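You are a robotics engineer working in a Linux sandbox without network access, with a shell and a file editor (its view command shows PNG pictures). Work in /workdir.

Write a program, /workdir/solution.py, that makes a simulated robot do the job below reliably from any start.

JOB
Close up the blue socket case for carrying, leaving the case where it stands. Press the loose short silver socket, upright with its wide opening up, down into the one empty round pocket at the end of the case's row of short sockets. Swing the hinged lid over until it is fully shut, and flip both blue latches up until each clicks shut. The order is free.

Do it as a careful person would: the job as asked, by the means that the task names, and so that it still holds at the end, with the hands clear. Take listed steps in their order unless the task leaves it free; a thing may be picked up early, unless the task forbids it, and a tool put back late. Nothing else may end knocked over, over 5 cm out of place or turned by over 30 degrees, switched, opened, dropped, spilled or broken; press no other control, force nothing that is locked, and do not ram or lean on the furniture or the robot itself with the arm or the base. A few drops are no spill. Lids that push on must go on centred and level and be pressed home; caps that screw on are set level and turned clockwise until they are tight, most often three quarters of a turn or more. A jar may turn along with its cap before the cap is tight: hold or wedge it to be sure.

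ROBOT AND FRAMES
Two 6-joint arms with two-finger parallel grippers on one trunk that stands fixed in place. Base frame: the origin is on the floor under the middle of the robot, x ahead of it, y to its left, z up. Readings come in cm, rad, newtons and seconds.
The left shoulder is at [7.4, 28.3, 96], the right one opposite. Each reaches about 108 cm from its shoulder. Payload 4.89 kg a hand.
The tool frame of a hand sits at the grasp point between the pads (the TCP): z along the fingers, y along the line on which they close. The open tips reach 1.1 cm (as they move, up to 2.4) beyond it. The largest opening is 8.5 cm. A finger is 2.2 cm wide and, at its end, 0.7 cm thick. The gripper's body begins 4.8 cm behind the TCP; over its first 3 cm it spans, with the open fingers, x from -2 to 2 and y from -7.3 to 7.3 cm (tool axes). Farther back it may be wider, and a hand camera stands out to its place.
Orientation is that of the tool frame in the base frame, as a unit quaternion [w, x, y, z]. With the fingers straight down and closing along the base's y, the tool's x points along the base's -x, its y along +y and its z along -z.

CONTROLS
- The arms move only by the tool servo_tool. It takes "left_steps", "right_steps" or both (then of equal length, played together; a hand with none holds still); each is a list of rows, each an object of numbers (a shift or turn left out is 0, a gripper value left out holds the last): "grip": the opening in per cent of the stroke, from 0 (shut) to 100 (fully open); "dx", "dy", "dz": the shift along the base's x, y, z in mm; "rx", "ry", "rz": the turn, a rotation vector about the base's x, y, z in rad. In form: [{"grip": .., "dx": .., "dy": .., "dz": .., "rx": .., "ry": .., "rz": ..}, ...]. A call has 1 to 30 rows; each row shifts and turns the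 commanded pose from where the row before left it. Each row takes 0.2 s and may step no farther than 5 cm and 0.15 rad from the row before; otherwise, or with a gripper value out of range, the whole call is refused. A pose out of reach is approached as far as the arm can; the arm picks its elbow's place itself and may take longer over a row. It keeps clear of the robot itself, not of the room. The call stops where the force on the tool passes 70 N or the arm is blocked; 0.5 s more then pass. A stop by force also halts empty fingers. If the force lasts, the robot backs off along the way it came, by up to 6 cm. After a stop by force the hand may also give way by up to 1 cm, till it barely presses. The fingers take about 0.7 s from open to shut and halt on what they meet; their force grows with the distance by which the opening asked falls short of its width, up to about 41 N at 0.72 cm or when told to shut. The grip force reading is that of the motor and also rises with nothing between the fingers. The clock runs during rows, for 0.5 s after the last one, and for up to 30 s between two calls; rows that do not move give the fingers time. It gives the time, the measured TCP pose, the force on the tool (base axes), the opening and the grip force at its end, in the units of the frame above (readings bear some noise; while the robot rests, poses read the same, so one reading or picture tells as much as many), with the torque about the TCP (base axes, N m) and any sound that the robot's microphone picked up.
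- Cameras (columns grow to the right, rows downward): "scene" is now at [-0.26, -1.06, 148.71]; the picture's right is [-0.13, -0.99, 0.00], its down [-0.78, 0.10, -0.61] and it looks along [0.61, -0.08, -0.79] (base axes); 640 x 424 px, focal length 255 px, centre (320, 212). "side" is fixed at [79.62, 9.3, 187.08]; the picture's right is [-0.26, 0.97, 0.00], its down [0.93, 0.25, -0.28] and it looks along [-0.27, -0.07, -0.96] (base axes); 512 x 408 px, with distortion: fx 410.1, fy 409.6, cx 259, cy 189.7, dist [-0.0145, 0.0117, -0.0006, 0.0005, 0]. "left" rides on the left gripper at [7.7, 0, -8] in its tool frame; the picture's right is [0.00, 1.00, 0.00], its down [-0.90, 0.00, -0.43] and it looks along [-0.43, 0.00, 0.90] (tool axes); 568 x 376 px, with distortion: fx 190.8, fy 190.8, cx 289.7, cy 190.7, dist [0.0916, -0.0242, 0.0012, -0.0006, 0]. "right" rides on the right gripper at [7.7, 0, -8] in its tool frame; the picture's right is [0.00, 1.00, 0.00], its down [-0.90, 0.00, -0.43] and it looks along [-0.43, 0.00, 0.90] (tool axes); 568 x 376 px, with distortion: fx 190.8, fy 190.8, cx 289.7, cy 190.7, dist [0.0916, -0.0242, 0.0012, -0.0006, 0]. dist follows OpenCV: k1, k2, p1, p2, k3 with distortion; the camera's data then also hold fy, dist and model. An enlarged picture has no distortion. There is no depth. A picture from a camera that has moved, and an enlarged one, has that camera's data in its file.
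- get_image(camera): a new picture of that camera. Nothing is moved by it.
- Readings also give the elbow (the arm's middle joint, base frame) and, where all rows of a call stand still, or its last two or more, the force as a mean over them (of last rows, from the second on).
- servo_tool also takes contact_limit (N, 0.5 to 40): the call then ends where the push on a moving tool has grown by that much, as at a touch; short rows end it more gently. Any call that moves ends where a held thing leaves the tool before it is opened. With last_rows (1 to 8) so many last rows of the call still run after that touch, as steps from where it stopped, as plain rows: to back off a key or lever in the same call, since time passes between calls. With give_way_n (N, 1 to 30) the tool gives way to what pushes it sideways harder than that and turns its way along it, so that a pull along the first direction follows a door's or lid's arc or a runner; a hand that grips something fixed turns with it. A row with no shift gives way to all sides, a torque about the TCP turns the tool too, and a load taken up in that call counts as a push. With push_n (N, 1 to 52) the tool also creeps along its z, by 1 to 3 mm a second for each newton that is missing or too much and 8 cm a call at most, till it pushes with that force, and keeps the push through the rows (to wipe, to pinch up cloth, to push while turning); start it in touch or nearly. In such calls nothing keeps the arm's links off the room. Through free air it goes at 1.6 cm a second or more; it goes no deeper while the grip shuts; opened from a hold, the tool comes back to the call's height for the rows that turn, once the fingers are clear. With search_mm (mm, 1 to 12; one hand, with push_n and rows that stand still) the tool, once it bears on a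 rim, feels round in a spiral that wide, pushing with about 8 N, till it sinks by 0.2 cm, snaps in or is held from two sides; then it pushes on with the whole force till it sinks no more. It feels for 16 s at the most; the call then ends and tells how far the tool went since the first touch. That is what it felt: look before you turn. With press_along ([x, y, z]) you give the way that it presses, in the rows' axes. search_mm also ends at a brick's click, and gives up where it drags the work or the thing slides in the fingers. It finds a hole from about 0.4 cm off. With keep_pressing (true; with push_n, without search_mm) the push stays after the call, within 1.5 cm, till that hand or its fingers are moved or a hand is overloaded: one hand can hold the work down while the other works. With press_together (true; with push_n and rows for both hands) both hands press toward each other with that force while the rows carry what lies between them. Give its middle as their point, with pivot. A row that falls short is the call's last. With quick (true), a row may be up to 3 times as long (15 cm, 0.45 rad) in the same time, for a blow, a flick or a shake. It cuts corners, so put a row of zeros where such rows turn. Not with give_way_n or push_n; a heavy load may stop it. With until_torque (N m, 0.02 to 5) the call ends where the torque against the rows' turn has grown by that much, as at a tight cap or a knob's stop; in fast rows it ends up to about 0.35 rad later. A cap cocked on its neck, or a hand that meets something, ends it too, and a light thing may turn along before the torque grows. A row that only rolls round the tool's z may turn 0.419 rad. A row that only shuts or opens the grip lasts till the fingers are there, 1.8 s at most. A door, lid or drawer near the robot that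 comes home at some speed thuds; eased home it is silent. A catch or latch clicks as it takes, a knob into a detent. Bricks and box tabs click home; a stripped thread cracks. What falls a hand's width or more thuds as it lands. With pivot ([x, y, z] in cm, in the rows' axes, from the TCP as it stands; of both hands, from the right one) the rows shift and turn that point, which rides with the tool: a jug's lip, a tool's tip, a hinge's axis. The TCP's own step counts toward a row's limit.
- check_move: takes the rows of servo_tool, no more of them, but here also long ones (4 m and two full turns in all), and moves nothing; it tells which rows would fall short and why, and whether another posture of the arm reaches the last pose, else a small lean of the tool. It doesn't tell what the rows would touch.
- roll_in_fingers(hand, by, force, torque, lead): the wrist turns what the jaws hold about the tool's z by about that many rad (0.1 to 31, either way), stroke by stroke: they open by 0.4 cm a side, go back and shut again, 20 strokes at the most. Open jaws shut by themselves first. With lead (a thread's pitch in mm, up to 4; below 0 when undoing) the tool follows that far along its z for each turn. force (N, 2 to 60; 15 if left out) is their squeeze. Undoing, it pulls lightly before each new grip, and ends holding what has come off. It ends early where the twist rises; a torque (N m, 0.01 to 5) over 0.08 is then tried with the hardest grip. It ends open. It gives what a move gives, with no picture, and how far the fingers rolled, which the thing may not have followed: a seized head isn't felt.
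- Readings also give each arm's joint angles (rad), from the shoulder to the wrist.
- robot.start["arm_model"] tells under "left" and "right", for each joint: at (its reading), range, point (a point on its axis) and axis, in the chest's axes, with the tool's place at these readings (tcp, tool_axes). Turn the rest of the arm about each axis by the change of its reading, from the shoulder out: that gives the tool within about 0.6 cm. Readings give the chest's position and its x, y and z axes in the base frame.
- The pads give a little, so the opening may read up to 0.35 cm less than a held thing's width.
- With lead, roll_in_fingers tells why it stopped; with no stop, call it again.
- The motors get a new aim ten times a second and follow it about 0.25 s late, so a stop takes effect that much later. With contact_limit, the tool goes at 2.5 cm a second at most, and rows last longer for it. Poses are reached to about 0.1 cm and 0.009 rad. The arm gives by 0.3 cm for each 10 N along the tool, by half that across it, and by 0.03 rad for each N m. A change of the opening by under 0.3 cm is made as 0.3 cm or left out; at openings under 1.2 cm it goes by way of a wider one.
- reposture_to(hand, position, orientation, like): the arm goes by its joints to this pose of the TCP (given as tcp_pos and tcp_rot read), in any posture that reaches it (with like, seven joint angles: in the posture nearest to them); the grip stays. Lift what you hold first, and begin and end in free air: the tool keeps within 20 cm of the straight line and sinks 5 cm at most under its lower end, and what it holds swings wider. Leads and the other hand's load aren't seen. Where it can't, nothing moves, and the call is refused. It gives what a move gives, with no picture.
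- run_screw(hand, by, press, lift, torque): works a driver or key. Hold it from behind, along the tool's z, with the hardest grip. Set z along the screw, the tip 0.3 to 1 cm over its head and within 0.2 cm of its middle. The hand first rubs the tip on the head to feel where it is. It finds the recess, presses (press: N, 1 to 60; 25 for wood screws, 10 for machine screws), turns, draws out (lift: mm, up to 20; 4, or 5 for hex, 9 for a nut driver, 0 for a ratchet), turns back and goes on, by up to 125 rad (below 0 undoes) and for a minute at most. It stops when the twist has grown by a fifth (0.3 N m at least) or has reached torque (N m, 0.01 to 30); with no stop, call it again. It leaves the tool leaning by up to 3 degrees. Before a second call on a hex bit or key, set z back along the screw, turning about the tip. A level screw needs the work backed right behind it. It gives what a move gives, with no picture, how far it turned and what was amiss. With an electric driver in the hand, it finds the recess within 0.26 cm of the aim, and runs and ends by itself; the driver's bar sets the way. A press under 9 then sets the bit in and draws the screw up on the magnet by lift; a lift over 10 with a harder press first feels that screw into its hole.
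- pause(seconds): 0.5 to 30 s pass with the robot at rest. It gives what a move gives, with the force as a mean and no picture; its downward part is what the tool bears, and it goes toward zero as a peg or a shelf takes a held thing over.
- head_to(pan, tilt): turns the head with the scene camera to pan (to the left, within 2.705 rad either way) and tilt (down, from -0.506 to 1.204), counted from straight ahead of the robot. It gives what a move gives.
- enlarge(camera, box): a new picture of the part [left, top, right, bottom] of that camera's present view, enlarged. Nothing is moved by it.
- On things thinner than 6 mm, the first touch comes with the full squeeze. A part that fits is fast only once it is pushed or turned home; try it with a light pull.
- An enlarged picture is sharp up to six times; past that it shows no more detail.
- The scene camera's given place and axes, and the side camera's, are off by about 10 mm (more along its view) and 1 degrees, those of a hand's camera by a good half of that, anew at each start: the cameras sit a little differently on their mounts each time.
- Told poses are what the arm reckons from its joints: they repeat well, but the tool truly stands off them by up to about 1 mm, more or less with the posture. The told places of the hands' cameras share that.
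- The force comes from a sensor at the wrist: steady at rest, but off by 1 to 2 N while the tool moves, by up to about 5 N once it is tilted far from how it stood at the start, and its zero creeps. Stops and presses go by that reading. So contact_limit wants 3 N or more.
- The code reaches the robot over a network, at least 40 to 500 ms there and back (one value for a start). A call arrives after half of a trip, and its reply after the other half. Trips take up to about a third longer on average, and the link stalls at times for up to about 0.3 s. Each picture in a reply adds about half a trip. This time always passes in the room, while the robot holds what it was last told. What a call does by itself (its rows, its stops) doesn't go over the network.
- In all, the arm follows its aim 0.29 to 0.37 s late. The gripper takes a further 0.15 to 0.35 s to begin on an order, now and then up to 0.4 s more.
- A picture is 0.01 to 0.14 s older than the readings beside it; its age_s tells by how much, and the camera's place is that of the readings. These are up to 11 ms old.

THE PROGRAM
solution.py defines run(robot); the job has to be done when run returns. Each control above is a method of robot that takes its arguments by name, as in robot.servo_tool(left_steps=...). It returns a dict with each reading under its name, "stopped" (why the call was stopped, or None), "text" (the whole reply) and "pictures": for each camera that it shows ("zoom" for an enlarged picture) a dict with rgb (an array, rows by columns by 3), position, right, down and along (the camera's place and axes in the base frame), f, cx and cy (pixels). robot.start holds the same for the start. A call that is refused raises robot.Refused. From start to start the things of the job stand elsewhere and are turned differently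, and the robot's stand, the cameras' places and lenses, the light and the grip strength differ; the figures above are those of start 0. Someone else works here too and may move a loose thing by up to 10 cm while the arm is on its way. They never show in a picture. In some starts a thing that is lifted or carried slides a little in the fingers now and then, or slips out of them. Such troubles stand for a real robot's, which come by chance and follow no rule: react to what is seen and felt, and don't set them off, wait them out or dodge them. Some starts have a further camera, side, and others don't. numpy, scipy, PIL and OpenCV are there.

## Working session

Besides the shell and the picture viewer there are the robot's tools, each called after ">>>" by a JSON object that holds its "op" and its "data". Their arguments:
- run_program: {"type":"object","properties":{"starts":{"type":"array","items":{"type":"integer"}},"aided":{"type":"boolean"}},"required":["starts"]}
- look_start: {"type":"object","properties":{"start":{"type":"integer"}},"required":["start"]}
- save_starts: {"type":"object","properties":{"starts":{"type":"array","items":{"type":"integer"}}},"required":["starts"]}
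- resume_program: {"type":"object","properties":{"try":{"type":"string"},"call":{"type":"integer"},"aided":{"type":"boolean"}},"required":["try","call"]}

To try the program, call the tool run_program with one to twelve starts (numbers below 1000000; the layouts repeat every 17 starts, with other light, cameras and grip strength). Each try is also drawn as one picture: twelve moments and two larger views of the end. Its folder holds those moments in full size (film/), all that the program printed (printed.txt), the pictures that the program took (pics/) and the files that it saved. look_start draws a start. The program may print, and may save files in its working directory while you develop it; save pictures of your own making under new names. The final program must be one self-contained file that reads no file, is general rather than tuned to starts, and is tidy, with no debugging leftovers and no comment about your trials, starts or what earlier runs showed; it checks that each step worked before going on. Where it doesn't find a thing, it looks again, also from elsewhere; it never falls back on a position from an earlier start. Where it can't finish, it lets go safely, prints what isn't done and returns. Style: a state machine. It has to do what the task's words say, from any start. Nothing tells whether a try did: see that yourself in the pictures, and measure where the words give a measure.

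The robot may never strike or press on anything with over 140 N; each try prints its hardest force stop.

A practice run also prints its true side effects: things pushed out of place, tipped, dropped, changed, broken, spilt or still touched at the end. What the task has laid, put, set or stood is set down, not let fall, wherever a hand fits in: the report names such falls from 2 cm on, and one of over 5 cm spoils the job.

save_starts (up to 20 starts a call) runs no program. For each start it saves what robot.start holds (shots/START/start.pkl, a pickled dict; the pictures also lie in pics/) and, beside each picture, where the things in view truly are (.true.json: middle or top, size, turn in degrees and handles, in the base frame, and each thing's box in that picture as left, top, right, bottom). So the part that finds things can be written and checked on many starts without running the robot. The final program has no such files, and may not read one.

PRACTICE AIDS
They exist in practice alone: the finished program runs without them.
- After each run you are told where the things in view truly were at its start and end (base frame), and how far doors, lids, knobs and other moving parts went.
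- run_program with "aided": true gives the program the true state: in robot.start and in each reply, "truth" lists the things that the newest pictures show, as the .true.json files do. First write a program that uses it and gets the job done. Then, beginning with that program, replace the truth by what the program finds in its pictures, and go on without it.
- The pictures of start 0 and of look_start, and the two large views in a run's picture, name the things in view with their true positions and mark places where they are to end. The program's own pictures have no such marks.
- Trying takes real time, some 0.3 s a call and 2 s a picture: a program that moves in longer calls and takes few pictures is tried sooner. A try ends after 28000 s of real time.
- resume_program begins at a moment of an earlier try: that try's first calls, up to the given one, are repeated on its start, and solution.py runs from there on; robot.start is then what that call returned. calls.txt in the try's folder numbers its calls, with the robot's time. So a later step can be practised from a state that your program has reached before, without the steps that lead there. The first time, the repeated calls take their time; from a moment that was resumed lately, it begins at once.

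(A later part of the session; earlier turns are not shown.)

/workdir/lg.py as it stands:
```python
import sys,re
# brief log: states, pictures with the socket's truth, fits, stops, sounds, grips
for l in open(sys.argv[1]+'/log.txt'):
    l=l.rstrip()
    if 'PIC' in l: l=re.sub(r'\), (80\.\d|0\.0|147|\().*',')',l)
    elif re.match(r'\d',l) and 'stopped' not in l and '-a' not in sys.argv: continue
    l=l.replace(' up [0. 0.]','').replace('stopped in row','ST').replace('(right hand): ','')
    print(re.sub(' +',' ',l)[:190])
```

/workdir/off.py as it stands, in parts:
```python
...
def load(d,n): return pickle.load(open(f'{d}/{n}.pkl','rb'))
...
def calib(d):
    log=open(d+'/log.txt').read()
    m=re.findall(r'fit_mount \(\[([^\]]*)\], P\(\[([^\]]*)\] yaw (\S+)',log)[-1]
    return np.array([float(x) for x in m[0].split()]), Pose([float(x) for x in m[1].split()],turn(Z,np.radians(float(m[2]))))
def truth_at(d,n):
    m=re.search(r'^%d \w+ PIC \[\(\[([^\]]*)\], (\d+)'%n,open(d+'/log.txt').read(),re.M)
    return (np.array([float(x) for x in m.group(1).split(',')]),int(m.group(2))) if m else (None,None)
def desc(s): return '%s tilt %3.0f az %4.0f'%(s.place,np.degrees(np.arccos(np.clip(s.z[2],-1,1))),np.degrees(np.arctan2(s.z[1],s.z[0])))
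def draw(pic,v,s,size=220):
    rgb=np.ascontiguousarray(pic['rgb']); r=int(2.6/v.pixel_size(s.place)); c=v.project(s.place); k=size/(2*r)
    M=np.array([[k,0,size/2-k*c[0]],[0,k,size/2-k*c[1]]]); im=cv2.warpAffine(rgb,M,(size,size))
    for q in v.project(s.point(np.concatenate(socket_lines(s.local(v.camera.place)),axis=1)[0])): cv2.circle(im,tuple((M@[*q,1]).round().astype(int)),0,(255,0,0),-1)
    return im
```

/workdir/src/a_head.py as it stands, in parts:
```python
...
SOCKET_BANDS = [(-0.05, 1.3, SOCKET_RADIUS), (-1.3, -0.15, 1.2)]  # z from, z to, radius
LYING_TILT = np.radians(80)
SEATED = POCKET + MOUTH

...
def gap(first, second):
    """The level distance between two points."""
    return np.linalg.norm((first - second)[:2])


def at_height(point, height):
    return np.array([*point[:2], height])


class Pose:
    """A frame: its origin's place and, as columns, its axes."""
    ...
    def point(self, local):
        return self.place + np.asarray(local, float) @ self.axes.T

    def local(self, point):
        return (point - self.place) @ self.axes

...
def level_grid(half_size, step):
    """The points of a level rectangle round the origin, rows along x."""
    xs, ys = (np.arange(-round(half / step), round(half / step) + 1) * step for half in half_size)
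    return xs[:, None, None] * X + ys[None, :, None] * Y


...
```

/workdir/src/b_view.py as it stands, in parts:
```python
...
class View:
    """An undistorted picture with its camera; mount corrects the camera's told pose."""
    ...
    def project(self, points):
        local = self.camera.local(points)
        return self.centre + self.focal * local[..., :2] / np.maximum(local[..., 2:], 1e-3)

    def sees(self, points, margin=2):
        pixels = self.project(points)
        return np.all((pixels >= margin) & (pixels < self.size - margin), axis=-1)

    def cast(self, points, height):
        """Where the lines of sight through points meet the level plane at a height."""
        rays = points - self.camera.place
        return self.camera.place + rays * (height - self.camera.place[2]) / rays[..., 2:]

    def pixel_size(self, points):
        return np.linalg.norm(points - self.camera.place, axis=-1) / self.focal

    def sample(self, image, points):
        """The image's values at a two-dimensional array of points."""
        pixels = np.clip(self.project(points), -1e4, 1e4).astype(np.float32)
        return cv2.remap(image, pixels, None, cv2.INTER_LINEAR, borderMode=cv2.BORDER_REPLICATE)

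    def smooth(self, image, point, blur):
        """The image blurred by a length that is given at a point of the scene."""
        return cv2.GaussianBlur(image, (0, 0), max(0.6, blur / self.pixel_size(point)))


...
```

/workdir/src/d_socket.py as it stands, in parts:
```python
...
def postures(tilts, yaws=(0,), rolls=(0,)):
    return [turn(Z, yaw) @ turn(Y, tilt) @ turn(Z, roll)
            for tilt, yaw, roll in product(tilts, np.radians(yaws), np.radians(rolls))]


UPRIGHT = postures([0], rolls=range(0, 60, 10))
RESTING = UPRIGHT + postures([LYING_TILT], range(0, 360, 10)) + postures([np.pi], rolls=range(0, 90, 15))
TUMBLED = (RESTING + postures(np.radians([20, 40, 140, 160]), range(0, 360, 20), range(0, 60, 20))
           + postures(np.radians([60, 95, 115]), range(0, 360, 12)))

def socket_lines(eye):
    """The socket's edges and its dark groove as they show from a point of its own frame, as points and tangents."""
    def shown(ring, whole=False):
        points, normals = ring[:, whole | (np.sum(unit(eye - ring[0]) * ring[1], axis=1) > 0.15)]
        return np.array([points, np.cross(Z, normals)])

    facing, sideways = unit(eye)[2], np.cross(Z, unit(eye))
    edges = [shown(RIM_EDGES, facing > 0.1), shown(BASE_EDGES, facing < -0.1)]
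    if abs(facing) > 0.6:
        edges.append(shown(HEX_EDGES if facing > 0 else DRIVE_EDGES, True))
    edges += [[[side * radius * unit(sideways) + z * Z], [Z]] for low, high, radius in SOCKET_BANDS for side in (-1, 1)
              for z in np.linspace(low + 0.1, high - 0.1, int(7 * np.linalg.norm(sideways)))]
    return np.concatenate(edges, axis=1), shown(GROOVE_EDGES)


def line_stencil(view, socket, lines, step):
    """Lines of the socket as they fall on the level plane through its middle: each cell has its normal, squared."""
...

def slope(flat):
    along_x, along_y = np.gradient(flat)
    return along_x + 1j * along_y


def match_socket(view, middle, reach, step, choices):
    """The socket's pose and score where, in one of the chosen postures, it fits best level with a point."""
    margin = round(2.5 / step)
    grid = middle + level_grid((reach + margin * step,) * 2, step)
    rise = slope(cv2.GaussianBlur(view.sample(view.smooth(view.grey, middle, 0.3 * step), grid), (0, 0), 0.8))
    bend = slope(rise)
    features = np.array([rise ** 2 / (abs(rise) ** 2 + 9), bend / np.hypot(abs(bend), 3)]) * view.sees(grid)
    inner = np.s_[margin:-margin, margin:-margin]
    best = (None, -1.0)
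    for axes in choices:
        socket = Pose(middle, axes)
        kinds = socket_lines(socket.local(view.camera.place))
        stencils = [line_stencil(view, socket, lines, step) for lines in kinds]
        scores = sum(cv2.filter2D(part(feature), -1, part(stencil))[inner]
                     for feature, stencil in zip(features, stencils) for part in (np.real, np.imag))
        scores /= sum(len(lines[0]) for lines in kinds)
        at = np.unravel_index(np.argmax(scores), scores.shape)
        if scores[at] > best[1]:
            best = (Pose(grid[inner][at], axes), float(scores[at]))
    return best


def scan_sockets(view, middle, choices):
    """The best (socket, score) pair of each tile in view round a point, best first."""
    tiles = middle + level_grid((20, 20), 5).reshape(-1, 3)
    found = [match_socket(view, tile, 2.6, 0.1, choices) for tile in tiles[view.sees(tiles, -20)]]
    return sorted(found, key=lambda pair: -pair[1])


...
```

```bash
cd /workdir && python lg.py runs/025_start13 -a | head -62
```

```text
1 dev_main r t38 [87.72, -11.13, 83.59] F [1.3, 0.4, 0.9] op 0.0 24.5
2 dev_main l t40 [39.98, 41.99, 117.99] F [0.2, 0.1, -0.1] op 8.52 0.1
## find_socket
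3 find_socket r t42 [81.7, -8.73, 105.07] F [1.1, -0.1, -0.3] op 8.52 0.0
4 find_socket PIC [([90.0, -11.2, 79.4], 80)
 = scan_sockets ((P([75.89 11.31 79.4 ] yaw 0.0), 0.589), (P([75.99 8.31 79.4 ] yaw -100.0 up [-0.17 -0.97 0.17]), 0.578), (P([ 90.09 -11.19 79.4 ] yaw 120.0 up [-0.49 0.85 0.17]), 0.558)) 1
 = changed_spots () 0.0s
5 examine r t56 [88.96, -11.61, 97.61] F [1.2, 0.0, 0.2] op 8.52 0.0
6 examine PIC [([90.0, -11.2, 79.4], 80)
 = match_socket (P([ 90.09 -11.21 79.4 ] yaw 120.0 up [-0.49 0.85 0.17]), 0.674) 1.9s
## fetch_socket
7 fetch_socket r t62 [89.16, -11.52, 85.38] F [0.9, 0.0, 0.8] op 5.24 0.1
8 fetch_socket r t65 [89.79, -11.32, 81.44] F [0.9, 0.0, 0.6] op 5.24 0.0
9 fetch_socket r t67 [89.78, -11.31, 81.46] F [-0.5, -0.2, 0.8] op 2.72 31.7
10 set_down r t71 [76.17, -14.67, 82.92] F [1.2, 0.5, -0.6] op 2.72 31.5
11 set_down r t73 [76.22, -14.65, 81.44] F [0.3, 0.6, 1.0] op 2.72 32.0 ST 8 the force on the tool changed by as much as was asked; the
12 let_go r t75 [76.22, -14.65, 81.44] F [0.7, 0.6, -0.1] op 5.24 0.3
## find_socket
13 find_socket r t79 [81.62, -8.83, 105.01] F [0.1, 0.1, 0.4] op 8.52 0.0
14 find_socket PIC [([76.5, -14.7, 79.4], 80)
 = scan_sockets ((P([75.99 8.31 79.4 ] yaw -100.0 up [-0.17 -0.97 0.17]), 0.594), (P([75.99 11.31 79.4 ] yaw 10.0), 0.591), (P([ 75.89 -14.99 79.4 ] yaw 0.0 up [0.98 0. 0.17]), 0.540)) 12.8s
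 = changed_spots ([ 89.588 -10.345 79.4 ], [ 76.688 -13.945 79.4 ], [75.938 15.305 79.4 ]) 0.0s
15 examine r t94 [81.13, -14.99, 97.17] F [1.1, 0.8, 0.0] op 8.52 0.1
16 examine PIC [([76.5, -14.7, 79.4], 80)
 = match_socket (P([ 76.49 -14.63 79.4 ] yaw 90.0 up [0. 0.98 0.17]), 0.584) 1.9s
## fetch_socket
17 fetch_socket r t100 [76.53, -11.51, 84.48] F [0.1, -0.8, 0.1] op 5.24 0.1
18 fetch_socket r t103 [76.52, -13.54, 81.17] F [0.1, -0.5, 0.3] op 5.24 0.1
19 fetch_socket r t104 [76.52, -13.52, 81.18] F [0.1, -0.6, 0.1] op 2.68 31.9
20 set_down r t108 [76.53, -16.33, 82.28] F [0.8, 0.9, 1.0] op 2.64 31.6
21 set_down r t110 [76.52, -16.31, 80.86] F [0.8, 1.4, 2.6] op 2.64 31.6 ST 8 the force on the tool changed by as much as was asked; the
22 let_go r t112 [76.52, -16.32, 80.86] F [0.4, 1.1, 1.6] op 5.2 0.1
## find_socket
23 find_socket r t117 [81.78, -8.8, 105.02] F [0.8, -0.5, 0.5] op 8.48 0.2
24 find_socket PIC [([76.5, -14.7, 79.3], 0)
 = scan_sockets ((P([ 76.59 -14.69 79.4 ] yaw 10.0), 0.784), (P([75.89 11.31 79.4 ] yaw 0.0), 0.596), (P([75.99 8.31 79.4 ] yaw -100.0 up [-0.17 -0.97 0.17]), 0.577)) 12.9s
 = changed_spots ([ 76.538 -14.545 79.4 ], [ 89.588 -10.345 79.4 ], [75.788 15.305 79.4 ]) 0.0s
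25 examine r t132 [80.62, -14.73, 97.13] F [0.5, 0.1, 0.3] op 8.48 0.1
26 examine PIC [([76.5, -14.7, 79.3], 0)
 = match_socket (P([ 76.47 -14.69 79.4 ] yaw 20.0), 0.790) 1.9s
## pick_socket
27 pick_socket r t136 [76.5, -14.61, 87.88] F [1.0, 0.0, 0.8] op 5.2 0.0
28 see_socket PIC [([76.5, -14.7, 79.3], 0)
 = match_socket (P([ 76.35 -14.69 79.4 ] yaw 20.0), 0.697) 0.0s
 = fit_mouth (P([ 76.38 -14.67 79.38] yaw 17.7), 0.940) 0.0s
29 pick_socket r t137 [76.4, -14.7, 84.44] F [0.4, 0.2, 0.5] op 5.2 0.1
30 pick_socket r t139 [76.33, -14.68, 81.89] F [1.1, -0.2, 0.7] op 5.2 0.1
31 see_socket PIC [([76.5, -14.7, 79.3], 0)
 = match_socket (P([ 76.32 -14.67 79.38] yaw 10.0), 0.668) 0.0s
 = fit_mouth (P([ 76.42 -14.65 79.22] yaw 17.0), 0.964) 0.0s
32 pick_socket r t141 [76.5, -14.59, 81.77] F [0.5, 0.0, 0.1] op 5.2 0.1
33 pick_socket r t143 [76.5, -14.58, 81.77] F [0.5, 0.1, 0.6] op 2.64 31.9
34 see_socket PIC [([76.5, -14.6, 79.3], 0)
 = match_socket (P([ 76.48 -14.53 79.22] yaw 20.0), 0.725) 0.0s
 = fit_mouth (P([ 76.44 -14.56 79.24] yaw 16.6), 0.905) 0.0s
## place_socket
35 place_socket r t148 [75.55, 7.56, 85.1] F [1.4, 0.0, -0.3] op 2.64 31.7
36 place_socket PIC [([75.5, 7.5, 82.6], 0)
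 = fit_pocket (P([69.35 18.09 77.93] yaw 0.4), 0.725) 0.0s
 = match_socket (P([75.49 7.59 82.57] yaw 16.6 up [-0. -0.01]), 0.709) 0.0s
 = fit_mouth (P([75.54 7.59 82.52] yaw 17.2 up [-0.01 -0. ]), 0.884) 0.0s
 = fit_mouth (P([75.54 7.59 82.52] yaw 17.2 up [-0.01 -0. ]), 0.884) 0.0s
```

```bash
cd /workdir && cat > t16.py <<'E'
from off import *
from PIL import Image
ims=[]
mount,case=calib('runs/020_start11'); d='runs/024_start11'
for n in (16,26,36,60,70):
    pic=load(d,'p%03d'%n)['pic']; v=View(pic,mount); p,tilt=truth_at(d,n)
    mid=at_height(p,case.place[2]+1.3)
    s,sc=match_socket(v,mid,1.5,0.06,TUMBLED)
    s2,sc2=match_socket(v,mid,0.3,0.06,postures(np.radians([80,85,90]),[85,90,95,265,270,275]))
    print(p,tilt,desc(s),'%.2f'%sc,'| ',desc(s2),'%.2f'%sc2); ims.append(np.vstack([draw(pic,v,s,300),draw(pic,v,s2,300)]))
Image.fromarray(np.hstack(ims)).save('tmp/a.png')
E
python t16.py
```

```text
[ 71.5 -19.6  79.3] 85 [ 72.64 -19.78  79.32] tilt  80 az  180 0.53 |  [ 71.38 -19.66  79.32] tilt  85 az   90 0.71
[ 71.5 -18.5  79.3] 85 [ 71.44 -19.28  79.32] tilt  80 az   90 0.52 |  [ 71.5  -18.8   79.32] tilt  90 az   90 0.46
[ 71.5 -19.8  79.3] 85 [ 71.44 -19.92  79.32] tilt  80 az  -90 0.52 |  [ 71.44 -19.8   79.32] tilt  85 az  -90 0.69
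[ 71.2 -14.7  79.4] 84 [ 72.7  -14.76  79.32] tilt  95 az  180 0.51 |  [ 71.14 -14.76  79.32] tilt  90 az   90 0.61
[ 71.4 -18.1  79.3] 87 [ 71.52 -18.76  79.32] tilt  80 az   10 0.55 |  [ 71.4  -18.22  79.32] tilt  90 az   95 0.54
```

View /workdir/tmp/a.png

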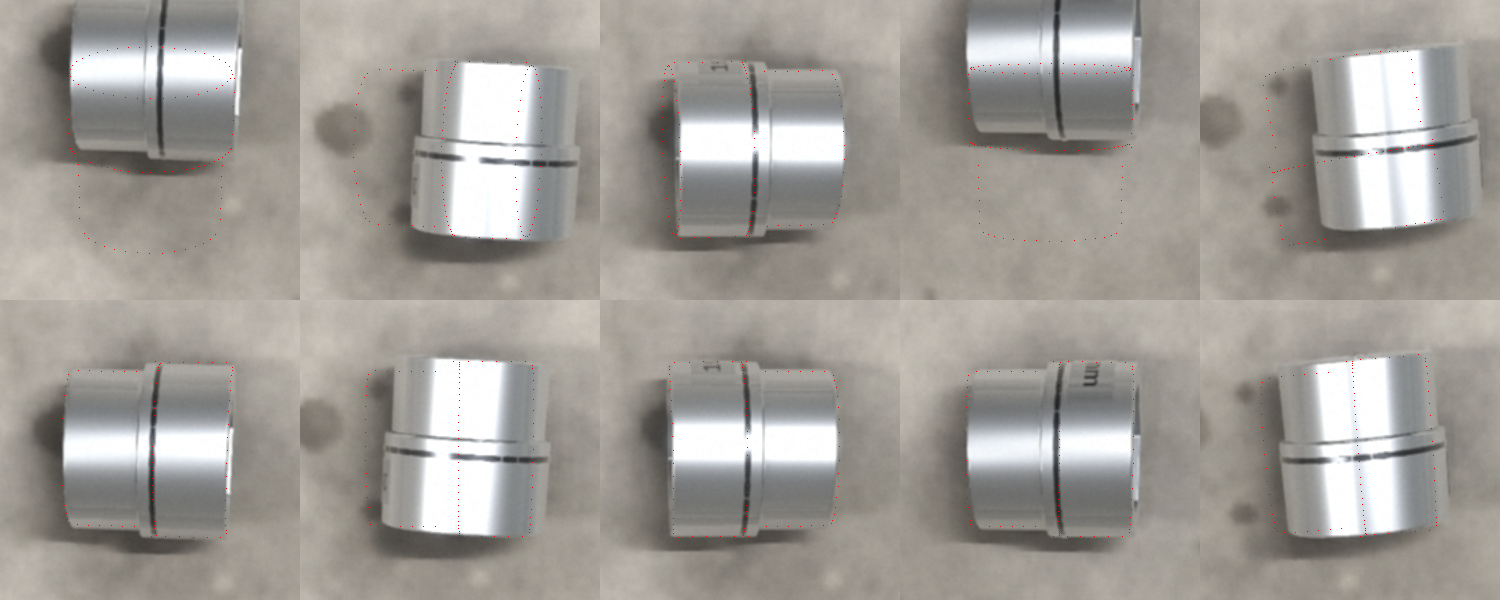

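```bash
cd /workdir && cat > t17.py <<'E'
from off import *
from multiprocessing import Pool
cv2.setNumThreads(1)
D=[('runs/024_start11','runs/020_start11',n) for n in (6,16,26,36,60,70,80,90,100,46)]+[('runs/025_start13','runs/020_start13',n) for n in (6,16,26)]+[('runs/021_start13','runs/020_start13',3),('runs/022_start11','runs/020_start11',3)]
CL=[('runs/020_start11',)*2+(37,),('runs/020_start11',)*2+(41,),('runs/020_start13',)*2+(27,),('runs/020_start13',)*2+(31,)]
SET=UPRIGHT+postures(np.radians([80,86]),range(0,360,6))+postures([np.pi], rolls=range(0, 90, 15))+postures(np.radians([20,40,60,100,120,150]),range(0,360,30))
def prep(a):
    d,src,n=a; mount,case=calib(src); v=View(load(d,'p%03d'%n)['pic'],mount); z=case.place[2]+1.3; p,_=truth_at(d,n)
    if a in CL: mid=v.cast(v.camera.point([(284-v.centre[0])/v.focal,(188-v.centre[1])/v.focal,1]),z)
    else: mid=at_height(p,z)+[.3,-.2,0]
    step=0.06; margin=round(2.5/step); grid=mid+level_grid((1.8+margin*step,)*2,step)
    flat=v.sample(v.smooth(v.grey,mid,0.3*step),grid); st=[]
    for ax in SET:
        s=Pose(mid,ax); k=socket_lines(s.local(v.camera.place)); st.append(([line_stencil(v,s,l,step) for l in k],[len(l[0]) for l in k]))
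    return flat,v.sees(grid),st,grid[margin:-margin,margin:-margin],p,margin
def ev(a):
    i,kw=a; flat,seen,st,grid,p,m=PRE[i]; BL=kw.get('BL',0.8); HP=kw.get('HP',0); K=kw.get('K',3); K2=kw.get('K2',3); gw=kw.get('gw',1)
    f=cv2.GaussianBlur(flat,(0,0),BL)
    if HP: f=f-cv2.GaussianBlur(flat,(0,0),HP)
    rise=slope(f); bend=slope(rise)
    F=np.array([rise**2/(abs(rise)**2+K*K),bend/np.sqrt(abs(bend)**2+K2*K2+kw.get('R',0)*abs(rise)**2)])*seen
    parts=[[np.ascontiguousarray(q(x)) for q in (np.real,np.imag)] for x in F]; res=[]
    for ax,(S,N) in zip(SET,st):
        sc=sum(w*cv2.filter2D(pp,-1,q(s))[m:-m,m:-m] for w,P,s in zip((1,gw),parts,S) for pp,q in zip(P,(np.real,np.imag)))/(N[0]+gw*N[1])
        at=np.unravel_index(np.argmax(sc),sc.shape); res.append((sc[at],grid[at],ax[:,2]))
    res.sort(key=lambda r:-r[0])
    if i>=len(D): return res[0][0],0
    good=[r for r in res if gap(r[1],p)<0.25][0]
    return good[0],[r for r in res if r[2]@good[2]<0.8][0][0]
PRE=[prep(a) for a in D+CL]
if __name__=='__main__':
  with Pool(2) as P:
    for kw in eval(sys.argv[1]):
        r=np.array(P.map(ev,[(i,kw) for i in range(len(PRE))])); n=len(D)
        print(kw,'min true %.2f  min margin %.2f  mean margin %.2f clutter %.2f'%(r[:n,0].min(),(r[:n,0]-r[:n,1]).min(),(r[:n,0]-r[:n,1]).mean(),r[n:,0].max()))
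        if len(sys.argv)>2: print(r.T)
E
time python t17.py "[{},dict(HP=3),dict(HP=2,K=2,K2=2),dict(HP=3,K=2,K2=2),dict(R=1),dict(HP=3,R=1,K=2),dict(HP=2,R=1,K=1.5),dict(HP=2,K=1.5,K2=4,gw=1.5)]"
```

```text
{} min true 0.56  min margin 0.01  mean margin 0.13 clutter 0.50
{'HP': 3} min true 0.53  min margin 0.07  mean margin 0.18 clutter 0.52
{'HP': 2, 'K': 2, 'K2': 2} min true 0.51  min margin 0.03  mean margin 0.16 clutter 0.51
{'HP': 3, 'K': 2, 'K2': 2} min true 0.55  min margin 0.07  mean margin 0.17 clutter 0.54
{'R': 1} min true 0.50  min margin 0.04  mean margin 0.14 clutter 0.44
{'HP': 3, 'R': 1, 'K': 2} min true 0.53  min margin 0.07  mean margin 0.18 clutter 0.46
{'HP': 2, 'R': 1, 'K': 1.5} min true 0.52  min margin 0.02  mean margin 0.17 clutter 0.45
{'HP': 2, 'K': 1.5, 'K2': 4, 'gw': 1.5} min true 0.53  min margin 0.02  mean margin 0.19 clutter 0.55
real	1m20.900s
user	2m37.340s
sys	0m0.470s
```

```bash
cd /workdir && time python t17.py "[dict(HP=3,R=1,K=2),dict(HP=3,R=1,K=3,K2=10),dict(HP=3,R=4,K=3,K2=6,gw=2),dict(HP=4,R=2,K=4,K2=10,gw=2),dict(HP=3,R=2,K=2,K2=6,gw=1,BL=0.6),dict(HP=4,R=2,K=2,K2=4,gw=1,BL=1.1)]" v
```

```text
{'HP': 3, 'R': 1, 'K': 2} min true 0.53  min margin 0.07  mean margin 0.18 clutter 0.46
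[[0.58 0.73 0.53 0.64 0.59 0.64 0.71 0.69 0.78 0.86 0.62 0.66 0.76 0.65 0.64 0.42 0.46 0.4  0.46]
 [0.48 0.44 0.43 0.44 0.38 0.47 0.41 0.44 0.53 0.79 0.5  0.44 0.69 0.43 0.53 0.   0.   0.   0.  ]]
{'HP': 3, 'R': 1, 'K': 3, 'K2': 10} min true 0.49  min margin 0.07  mean margin 0.19 clutter 0.42
[[0.54 0.67 0.49 0.59 0.53 0.6  0.65 0.64 0.71 0.83 0.57 0.62 0.74 0.6  0.59 0.36 0.42 0.36 0.41]
 [0.39 0.37 0.39 0.37 0.34 0.4  0.34 0.4  0.44 0.76 0.41 0.4  0.66 0.4  0.48 0.   0.   0.   0.  ]]
{'HP': 3, 'R': 4, 'K': 3, 'K2': 6, 'gw': 2} min true 0.45  min margin 0.06  mean margin 0.17 clutter 0.45
[[0.55 0.66 0.45 0.55 0.53 0.55 0.66 0.59 0.69 0.83 0.56 0.6  0.74 0.57 0.59 0.34 0.45 0.34 0.43]
 [0.43 0.35 0.39 0.36 0.31 0.42 0.36 0.37 0.47 0.76 0.4  0.42 0.66 0.32 0.51 0.   0.   0.   0.  ]]
{'HP': 4, 'R': 2, 'K': 4, 'K2': 10, 'gw': 2} min true 0.45  min margin 0.07  mean margin 0.18 clutter 0.45
[[0.56 0.66 0.45 0.58 0.53 0.54 0.65 0.59 0.68 0.82 0.57 0.61 0.74 0.57 0.6  0.33 0.45 0.33 0.41]
 [0.43 0.31 0.38 0.36 0.32 0.41 0.34 0.37 0.44 0.74 0.41 0.41 0.66 0.33 0.51 0.   0.   0.   0.  ]]
{'HP': 3, 'R': 2, 'K': 2, 'K2': 6, 'gw': 1, 'BL': 0.6} min true 0.50  min margin 0.05  mean margin 0.17 clutter 0.44
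[[0.56 0.71 0.5  0.6  0.57 0.62 0.69 0.67 0.75 0.85 0.6  0.65 0.74 0.64 0.63 0.41 0.44 0.4  0.44]
 [0.44 0.42 0.45 0.42 0.37 0.47 0.39 0.44 0.5  0.79 0.46 0.43 0.69 0.44 0.5  0.   0.   0.   0.  ]]
{'HP': 4, 'R': 2, 'K': 2, 'K2': 4, 'gw': 1, 'BL': 1.1} min true 0.49  min margin 0.04  mean margin 0.15 clutter 0.43
[[0.55 0.67 0.49 0.62 0.53 0.57 0.66 0.6  0.72 0.85 0.58 0.58 0.82 0.58 0.59 0.43 0.43 0.4  0.4 ]
 [0.44 0.41 0.44 0.39 0.35 0.44 0.39 0.42 0.46 0.78 0.5  0.44 0.74 0.4  0.48 0.   0.   0.   0.  ]]
real	1m2.084s
user	2m0.255s
sys	0m0.325s
```

```bash
cd /workdir && python - <<'E'
d=open('src/d_socket.py').read()
i=d.index('def slope('); j=d.index('    inner = np.s_')
d=d[:i]+'''def line_features(flat):
    """For each pixel the squared normal of the sharp edge and of the thin dark line through it, each at most 1."""
    def slope(values):
        along_x, along_y = np.gradient(values)
        return along_x + 1j * along_y

    rise = slope(cv2.GaussianBlur(flat, (0, 0), 0.8) - cv2.GaussianBlur(flat, (0, 0), 3.0))
    bend = slope(rise)
    return np.array([rise ** 2 / (abs(rise) ** 2 + 3 ** 2), bend / np.sqrt(abs(bend) ** 2 + abs(rise) ** 2 + 10 ** 2)])


def match_socket(view, middle, reach, step, choices):
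    """The socket's pose and score where, in one of the chosen postures, it fits best level with a point."""
    margin = round(2.5 / step)
    grid = middle + level_grid((reach + margin * step,) * 2, step)
    features = line_features(view.sample(view.smooth(view.grey, middle, 0.3 * step), grid)) * view.sees(grid)
'''+d[j:]
i=d.index('RESTING ='); j=d.index('def socket_lines')
d=d[:i]+'''INVERTED = postures([180], rolls=range(0, 90, 15))
TOPPLED = INVERTED + postures([83], range(0, 360, 10))
RESTING = UPRIGHT + INVERTED + postures([80, 86], range(0, 360, 6))
ASKEW = postures([20, 40, 140, 160], range(0, 360, 20), (0, 20, 40)) + postures([55, 68, 96, 115], range(0, 360, 10))


'''+d[j:]
d=d.replace('product(tilts, np.radians(yaws), np.radians(rolls))','product(np.radians(tilts), np.radians(yaws), np.radians(rolls))')
open('src/d_socket.py','w').write(d)
a=open('src/a_head.py').read().replace('LYING_TILT = np.radians(80)\n','');open('src/a_head.py','w').write(a)
E
cat > t18.py <<'E'
from off import *
from multiprocessing import Pool
cv2.setNumThreads(1)
def ex(a):
    d,src,n=a; mount,case=calib(src); v=View(load(d,'p%03d'%n)['pic'],mount); p,_=truth_at(d,n); mid=at_height(p,case.place[2]+1.3)+[.3,-.2,0]
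    return ' | '.join('%s %.2f'%(desc(s),sc) for s,sc in (match_socket(v,mid,1.8,.06,c) for c in (UPRIGHT,INVERTED,RESTING[12:],ASKEW)))
def wide(a):
    d,src,n,C=a; mount,case=calib(src); v=View(load(d,'p%03d'%n)['pic'],mount); p,_=truth_at(d,n); z=case.place[2]+1.3
    r=scan_sockets(v,v.cast(v.camera.point([(284-v.centre[0])/v.focal,(188-v.centre[1])/v.focal,1]),z),globals()[C])
    return '%s %d T %.2f F %.2f'%(d,n,max([sc for s,sc in r if gap(s.place,p)<.7]+[0]),max([sc for s,sc in r if gap(s.place,p)>3 and abs(case.local(s.place)[1])>13.5]+[0]))
if __name__=='__main__':
  with Pool(2) as P:
    print(*P.map(ex,[('runs/024_start11','runs/020_start11',46),('runs/025_start13','runs/020_start13',26)]),sep='\n')
    print(*P.map(wide,[(d,d,14,'UPRIGHT') for d in sorted(glob.glob('runs/019*')+glob.glob('runs/020*'))]+[('runs/024_start11','runs/020_start11',n,'TOPPLED') for n in (4,14,24)]+[('runs/025_start13','runs/020_start13',n,'TOPPLED') for n in (4,14)]+[('runs/020_start11',)*2+(n,'UPRIGHT') for n in (31,35)]),sep='\n')
E
time python t18.py
```

```text
[ 71.42 -19.72  79.32] tilt   0 az    0 0.83 | [ 71.24 -19.66  79.32] tilt 180 az    0 0.76 | [ 71.66 -19.72  79.32] tilt  80 az   18 0.38 | [ 71.84 -19.84  79.32] tilt  20 az  160 0.80
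[ 76.44 -14.66  79.4 ] tilt   0 az    0 0.74 | [ 76.26 -14.72  79.4 ] tilt 180 az    0 0.66 | [ 76.74 -14.66  79.4 ] tilt  80 az   18 0.41 | [ 76.92 -14.54  79.4 ] tilt  20 az -160 0.76
runs/019_start1 14 T 0.50 F 0.16
runs/019_start2 14 T 0.56 F 0.17
runs/019_start3 14 T 0.90 F 0.13
runs/019_start4 14 T 0.70 F 0.15
runs/020_start0 14 T 0.65 F 0.14
runs/020_start10 14 T 0.38 F 0.17
runs/020_start11 14 T 0.62 F 0.18
runs/020_start12 14 T 0.82 F 0.14
runs/020_start13 14 T 0.57 F 0.19
runs/020_start14 14 T 0.40 F 0.19
runs/020_start15 14 T 0.62 F 0.16
runs/020_start5 14 T 0.73 F 0.21
runs/020_start6 14 T 0.67 F 0.16
runs/020_start7 14 T 0.63 F 0.16
runs/020_start8 14 T 0.19 F 0.18
runs/020_start9 14 T 0.69 F 0.17
runs/024_start11 4 T 0.39 F 0.22
runs/024_start11 14 T 0.39 F 0.24
runs/024_start11 24 T 0.37 F 0.21
runs/025_start13 4 T 0.42 F 0.29
runs/025_start13 14 T 0.45 F 0.27
runs/020_start11 31 T 0.00 F 0.21
runs/020_start11 35 T 0.00 F 0.38
real	0m44.877s
user	1m20.164s
sys	0m0.212s
```

```bash
cd /workdir && cat > t19.py <<'E'
from off import *
from PIL import Image
ims=[]
for d in ('runs/020_start8','runs/020_start10','runs/020_start14','runs/019_start1','runs/023_start11'):
    mount,case=calib(d); pic=load(d,'p014')['pic']; v=View(pic,mount); p,_=truth_at(d,14); mid=at_height(p,case.place[2]+1.3)
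    print(d,v.project(mid),v.pixel_size(mid),[round(match_socket(v,mid+o,2.6,st,UPRIGHT)[1],2) for st in (.1,.13) for o in ([0,0,0],[2.4,0,0],[-2.4,2.4,0])])
    ims.append(draw(pic,v,match_socket(v,mid,1,.1,UPRIGHT)[0],300))
Image.fromarray(np.hstack(ims)).save('tmp/a.png')
E
python t19.py
```

```text
runs/020_start8 [ 79.38 -19.34] 0.082287852481425 [0.19, 0.2, 0.22, 0.22, 0.21, 0.24]
runs/020_start10 [154.13 299.95] 0.08798468895457628 [0.36, 0.32, 0.39, 0.37, 0.34, 0.41]
runs/020_start14 [249.35 300.73] 0.08756475848507098 [0.4, 0.41, 0.43, 0.47, 0.43, 0.48]
runs/019_start1 [339.76 282.46] 0.0914481700578113 [0.49, 0.51, 0.45, 0.46, 0.46, 0.46]
runs/023_start11 [319.07 168.94] 0.11568746241292682 [0.68, 0.63, 0.67, 0.73, 0.71, 0.7]
```

View /workdir/tmp/a.png

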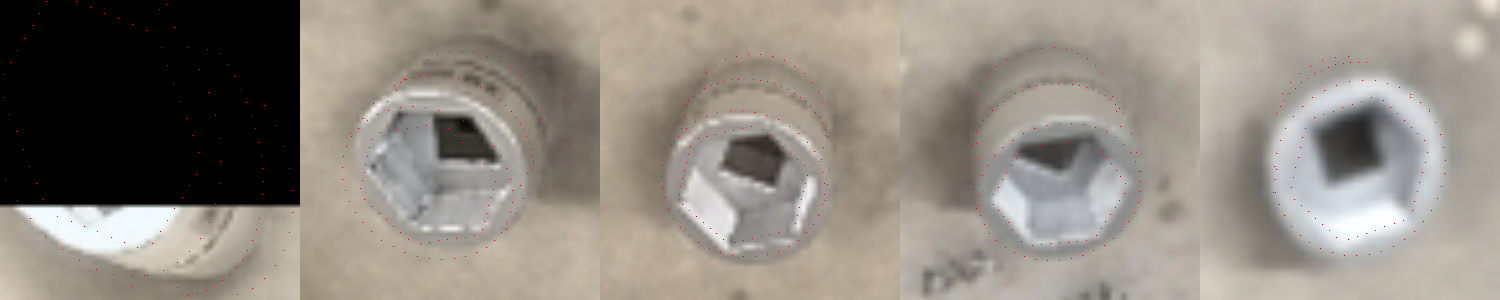

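```bash
cd /workdir && cat > t20.py <<'E'
from off import *
from PIL import Image
ims=[]
def cmap(before, after, middle, half_size,B=0.15):
    def detail(view):
        flat = np.log(view.sample(view.smooth(view.grey, middle, B), grid) + 30)
        return flat - cv2.GaussianBlur(flat, (0, 0), 2 / step)
    step = 0.15
    grid = middle + level_grid(half_size, step)
    a,b=detail(after),detail(before)
    change = np.abs(a-b) * (before.sees(grid) & after.sees(grid))
    change = cv2.GaussianBlur(change, (0, 0), 0.8 / step)
    peaks = (change >= cv2.dilate(change, np.ones((41, 41))))
    o=np.argsort(-change[peaks])[:5]
    return change,grid[peaks][o],change[peaks][o]
for d,src,ns in (('runs/024_start11','runs/020_start11',(14,24,44,58)),('runs/025_start13','runs/020_start13',(14,24))):
    mount,case=calib(src); v0=View(load(d,'p004')['pic'],mount)
    for n in ns:
        v=View(load(d,'p%03d'%n)['pic'],mount); c,g,s=cmap(v0,v,case.point([15,-27,1.3]),(16,24))
        print(truth_at(d,n)[0],'med %.3f'%np.median(c),[(tuple(a[:2].round(1).tolist()),round(float(b),3)) for a,b in zip(g,s)]); ims.append(np.clip(c*2000,0,255).astype(np.uint8))
Image.fromarray(np.vstack([np.hstack(ims[:3]),np.hstack(ims[3:])])).save('tmp/a.png')
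E
python t20.py
```

```text
[ 71.5 -19.6  79.3] med 0.005 [((70.9, -0.8), 0.35), ((71.9, -19.9), 0.206), ((73.0, 10.3), 0.045), ((91.0, 3.1), 0.03), ((79.3, 5.9), 0.027)]
[ 71.5 -18.5  79.3] med 0.005 [((71.0, -0.8), 0.353), ((72.1, -18.5), 0.257), ((73.0, 10.3), 0.046), ((78.2, 6.1), 0.032), ((83.2, 3.2), 0.029)]
[ 71.6 -19.7  79.3] med 0.006 [((71.0, -0.8), 0.346), ((71.6, -19.7), 0.276), ((70.7, 10.3), 0.059), ((66.8, 8.5), 0.053), ((91.1, 3.4), 0.051)]
[ 71.2 -14.7  79.4] med 0.005 [((70.9, -0.8), 0.343), ((71.9, -14.8), 0.22), ((70.7, 10.3), 0.057), ((91.3, 3.4), 0.05), ((66.5, 8.5), 0.048)]
[ 76.5 -14.7  79.4] med 0.006 [((89.6, -10.3), 0.187), ((76.7, -13.9), 0.161), ((75.9, 15.3), 0.056), ((70.8, 7.4), 0.036), ((96.8, 8.4), 0.036)]
[ 76.5 -14.7  79.3] med 0.005 [((76.5, -14.5), 0.239), ((89.6, -10.3), 0.186), ((75.8, 15.3), 0.041), ((68.4, 8.1), 0.04), ((97.7, 8.9), 0.026)]
```

```bash
cd /workdir && wc -l src/*.py && cat src/a_head.py src/b_view.py
```

```text
  140 src/a_head.py
   96 src/b_view.py
  103 src/c_case.py
   97 src/d_socket.py
  107 src/e_arm.py
  439 src/f_job.py
  982 total
"""Close up the socket case: seat the loose socket, ease the lid shut, flip both latches.

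Lengths are in cm and angles in rad. The case frame has its origin on the bench under the
tray's middle, x toward the hinge, y to the left and z up.
"""
from collections import Counter
from enum import Enum, auto
from itertools import product

import cv2
import numpy as np
from scipy.optimize import least_squares
from scipy.spatial.transform import Rotation

X, Y, Z = np.eye(3)

# The hand.
FINGERS_DOWN = np.diag([-1.0, 1.0, -1.0])
STROKE = 8.5
FINGER_HALF_WIDTH = 1.1
FINGER_THICKNESS = 0.7
UPRIGHT_REACH = 86  # level, from the shoulder, with the fingers straight down

# The case. Recesses are (x from, x to, y from, y to); in the lid, x runs out from the hinge.
CASE_HALF_SIZE = (8.5, 13.3)
TRAY_FLOOR = 2.33
HINGE = np.array([8.65, 0.0, 2.8])
LID_INSIDE, LID_LINING, LID_OUTSIDE = 0.2, 0.35, 2.8
SHUT_HEIGHT = HINGE[2] + LID_OUTSIDE
POCKET = np.array([6.19, -10.66, 0.6])
POCKET_RADIUS = 1.43
LATCH_PIVOTS = {"right": np.array([-8.95, -9.0, 1.2]), "left": np.array([-8.95, 9.0, 1.2])}
TRAY_RECESSES = [(-7.05, -2.91, -11.85, -6.14), (-4.77, -2.92, -4.93, 11.85), (-7.25, -5.40, 6.44, 11.85)]
TRAY_SLOTS = [(-2.1, 4.3, y - 0.995, y + 0.995) for y in np.linspace(-11.06, 11.06, 10)]
LID_RECESSES = [(1.14, 5.28, -12.03, -8.68), (1.13, 5.25, -4.52, -2.94), (1.13, 5.25, 0.63, 2.59),
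                (1.13, 2.49, 3.49, 11.86), (3.21, 5.25, 8.74, 11.87), (5.87, 7.74, -12.23, 12.07),
                (8.43, 10.1, -12.01, 2.98), (11.19, 13.06, -12.0, -4.72)]

# The socket. Its frame lies in its middle, with z out of the wide opening, the mouth.
SOCKET_RADIUS = 1.35
SOCKET_HALF_HEIGHT = 1.3
MOUTH = SOCKET_HALF_HEIGHT * Z
MOUTH_RADIUS, BASE_RADIUS = 1.305, 1.18
HEX_APOTHEM, DRIVE_APOTHEM = 0.96, 0.48
GROOVE = 0.15 * Z
SOCKET_BANDS = [(-0.05, 1.3, SOCKET_RADIUS), (-1.3, -0.15, 1.2)]  # z from, z to, radius
SEATED = POCKET + MOUTH


# ---------------------------------------------------------------- geometry

def turn(axis, angle=1.0):
    return Rotation.from_rotvec(np.asarray(axis, float) * angle).as_matrix()


def turn_between(first, second):
    return Rotation.from_matrix(second @ first.T).as_rotvec()


def unit(vector):
    return vector / np.linalg.norm(vector, axis=-1, keepdims=True)


def gap(first, second):
    """The level distance between two points."""
    return np.linalg.norm((first - second)[:2])


def at_height(point, height):
    return np.array([*point[:2], height])


class Pose:
    """A frame: its origin's place and, as columns, its axes."""

    def __init__(self, place=(0, 0, 0), axes=np.eye(3)):
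        self.place, self.axes = np.asarray(place, float), axes

    def __matmul__(self, inner):
        return Pose(self.point(inner.place), self.axes @ inner.axes)

    @property
    def yaw(self):
        return np.arctan2(self.axes[1, 0], self.axes[0, 0])

    @property
    def z(self):
        return self.axes[:, 2]

    def point(self, local):
        return self.place + np.asarray(local, float) @ self.axes.T

    def local(self, point):
        return (point - self.place) @ self.axes

    def edges(self, model):
        return np.array([self.point(model[0]), model[1] @ self.axes.T])

    def inverse(self):
        return Pose(-self.place @ self.axes, self.axes.T)

    def shifted(self, offset):
        return Pose(self.place + offset, self.axes)

    def nudged(self, change):
        """Shifted along and turned about its own axes."""
        return self @ Pose(change[:3], turn(change[3:]))


def level_grid(half_size, step):
    """The points of a level rectangle round the origin, rows along x."""
    xs, ys = (np.arange(-round(half / step), round(half / step) + 1) * step for half in half_size)
    return xs[:, None, None] * X + ys[None, :, None] * Y


def corners(half_x, half_y, height=0.0):
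    return np.array([[x, y, height] for x in (-half_x, half_x) for y in (-half_y, half_y)])


def circle_edges(middle, radius, count):
    """Points and outward normals round a level circle."""
    angles = np.arange(count) * 2 * np.pi / count
    normals = np.stack([np.cos(angles), np.sin(angles), 0 * angles], axis=1)
    return np.array([middle + radius * normals, normals])


def polygon_edges(middle, apothem, sides):
    """Points and outward normals along the flats of a level regular polygon."""
    pairs = [(middle + apothem * (normal + share * np.cross(Z, normal)), normal)
             for normal in circle_edges(0, 1, sides)[1] for share in np.linspace(-0.8, 0.8, 7) * np.tan(np.pi / sides)]
    return np.array(pairs).transpose(1, 0, 2)


def box_edges(box, height, corner=0.5):
    """Points and outward normals along the sides of a level rectangle."""
    x0, x1, y0, y1 = box
    xs, ys = (np.linspace(a + corner, b - corner, max(2, int(2 * (b - a)))) for a, b in ((x0, x1), (y0, y1)))
    pairs = [((x, y, height), normal) for x, normal in ((x0, -X), (x1, X)) for y in ys]
    pairs += [((x, y, height), normal) for y, normal in ((y0, -Y), (y1, Y)) for x in xs]
    return np.array(pairs).transpose(1, 0, 2)


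# ---------------------------------------------------------------- pictures

class View:
    """An undistorted picture with its camera; mount corrects the camera's told pose."""

    def __init__(self, picture, mount=np.zeros(6)):
        rgb = np.asarray(picture["rgb"], np.float32)
        self.grey = rgb.mean(axis=2)
        self.blue = rgb[..., 2] - 0.8 * rgb[..., 0]
        self.size = np.array(rgb.shape[1::-1])
        self.focal = picture["f"]
        self.centre = np.array([picture["cx"], picture["cy"]]) - 0.5
        self.told = Pose(picture["position"], np.array([picture["right"], picture["down"], picture["along"]]).T)
        self.camera = self.told.nudged(mount)

    def project(self, points):
        local = self.camera.local(points)
        return self.centre + self.focal * local[..., :2] / np.maximum(local[..., 2:], 1e-3)

    def sees(self, points, margin=2):
        pixels = self.project(points)
        return np.all((pixels >= margin) & (pixels < self.size - margin), axis=-1)

    def cast(self, points, height):
        """Where the lines of sight through points meet the level plane at a height."""
        rays = points - self.camera.place
        return self.camera.place + rays * (height - self.camera.place[2]) / rays[..., 2:]

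    def pixel_size(self, points):
        return np.linalg.norm(points - self.camera.place, axis=-1) / self.focal

    def sample(self, image, points):
        """The image's values at a two-dimensional array of points."""
        pixels = np.clip(self.project(points), -1e4, 1e4).astype(np.float32)
        return cv2.remap(image, pixels, None, cv2.INTER_LINEAR, borderMode=cv2.BORDER_REPLICATE)

    def smooth(self, image, point, blur):
        """The image blurred by a length that is given at a point of the scene."""
        return cv2.GaussianBlur(image, (0, 0), max(0.6, blur / self.pixel_size(point)))


def changed_spots(before, after, middle, half_size):
    """The socket-sized spots of a level rectangle that look different in two views from one place, plainest first."""
    def detail(view):
        flat = np.log(view.sample(view.smooth(view.grey, middle, step), grid) + 30)
        return flat - cv2.GaussianBlur(flat, (0, 0), 2 / step)

    step = 0.15
    grid = middle + level_grid(half_size, step)
    change = np.abs(detail(after) - detail(before)) * (before.sees(grid) & after.sees(grid))
    change = cv2.GaussianBlur(change, (0, 0), 0.8 / step)
    peaks = (change >= cv2.dilate(change, np.ones((41, 41)))) & (change > 4 * np.median(change))
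    return list(grid[peaks][np.argsort(-change[peaks])])


def trace_edges(view, image, edges, reach, signed):
    """Along each normal, the point where the image rises (or just changes) most, and how clear that edge is."""
    points, normals = edges
    offsets = np.linspace(-reach, reach, 41)
    slopes = np.gradient(view.sample(image, points[:, None] + offsets[:, None] * normals[:, None]), axis=1)
    slopes = slopes if signed else np.abs(slopes)
    peak = np.clip(np.argmax(slopes * (1 - 0.5 * (offsets / reach) ** 2), axis=1), 1, 39)
    before, at, after = (slopes[np.arange(len(points)), peak + k] for k in (-1, 0, 1))
    fraction = np.clip(0.5 * (before - after) / np.minimum(before - 2 * at + after, -1e-6), -1, 1)
    found = points + (offsets[peak] + fraction * reach / 20)[:, None] * normals
    strength = at * view.sees(points - reach * normals) * view.sees(points + reach * normals)
    usual = np.percentile(strength[strength > 0], 80) if np.any(strength > 0) else 1.0
    return found, np.sqrt(np.clip(strength / usual, 0, 1))


def fit_edges(view, image, model, pose, leeway, reaches, signed=True):
    """Fit a flat model of edges to the image, within a leeway along and about the pose's own axes.

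    Gives the fitted pose and the share of the edges in view that agree with it.
    """
    def misses(step):
        points = model[0] + (step * leeway)[:3] + np.cross((step * leeway)[3:], model[0])
        return np.sum((view.project(pose.point(points)) - pixels) * across, axis=1)

    def residuals(step):
        errors = misses(step) / (reach / 5)
        return np.concatenate([weights * np.sign(errors) * np.sqrt(np.log1p(errors ** 2)), taken + step])

    leeway, taken = np.array(leeway, float), np.zeros(6)
    for reach in reaches:
        edges = pose.edges(model)
        found, weights = trace_edges(view, view.smooth(image, pose.place, reach / 7), edges, reach, signed)
        pixels = view.project(found)
        along = unit(view.project(found + 0.01 * np.cross(edges[1], pose.z)) - pixels + 1e-12)
        across = along[:, ::-1] * [1, -1] * view.pixel_size(found)[:, None]
        step = least_squares(residuals, np.zeros(6), method="lm", max_nfev=200).x
        pose, taken = pose.nudged(step * leeway), taken + step
    agreeing = (np.abs(misses(np.zeros(6))) < 0.4 * reaches[-1]) & (weights > 0.35)
    return pose, agreeing.sum() / max(view.sees(edges[0]).sum(), 0.2 * len(agreeing))
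```

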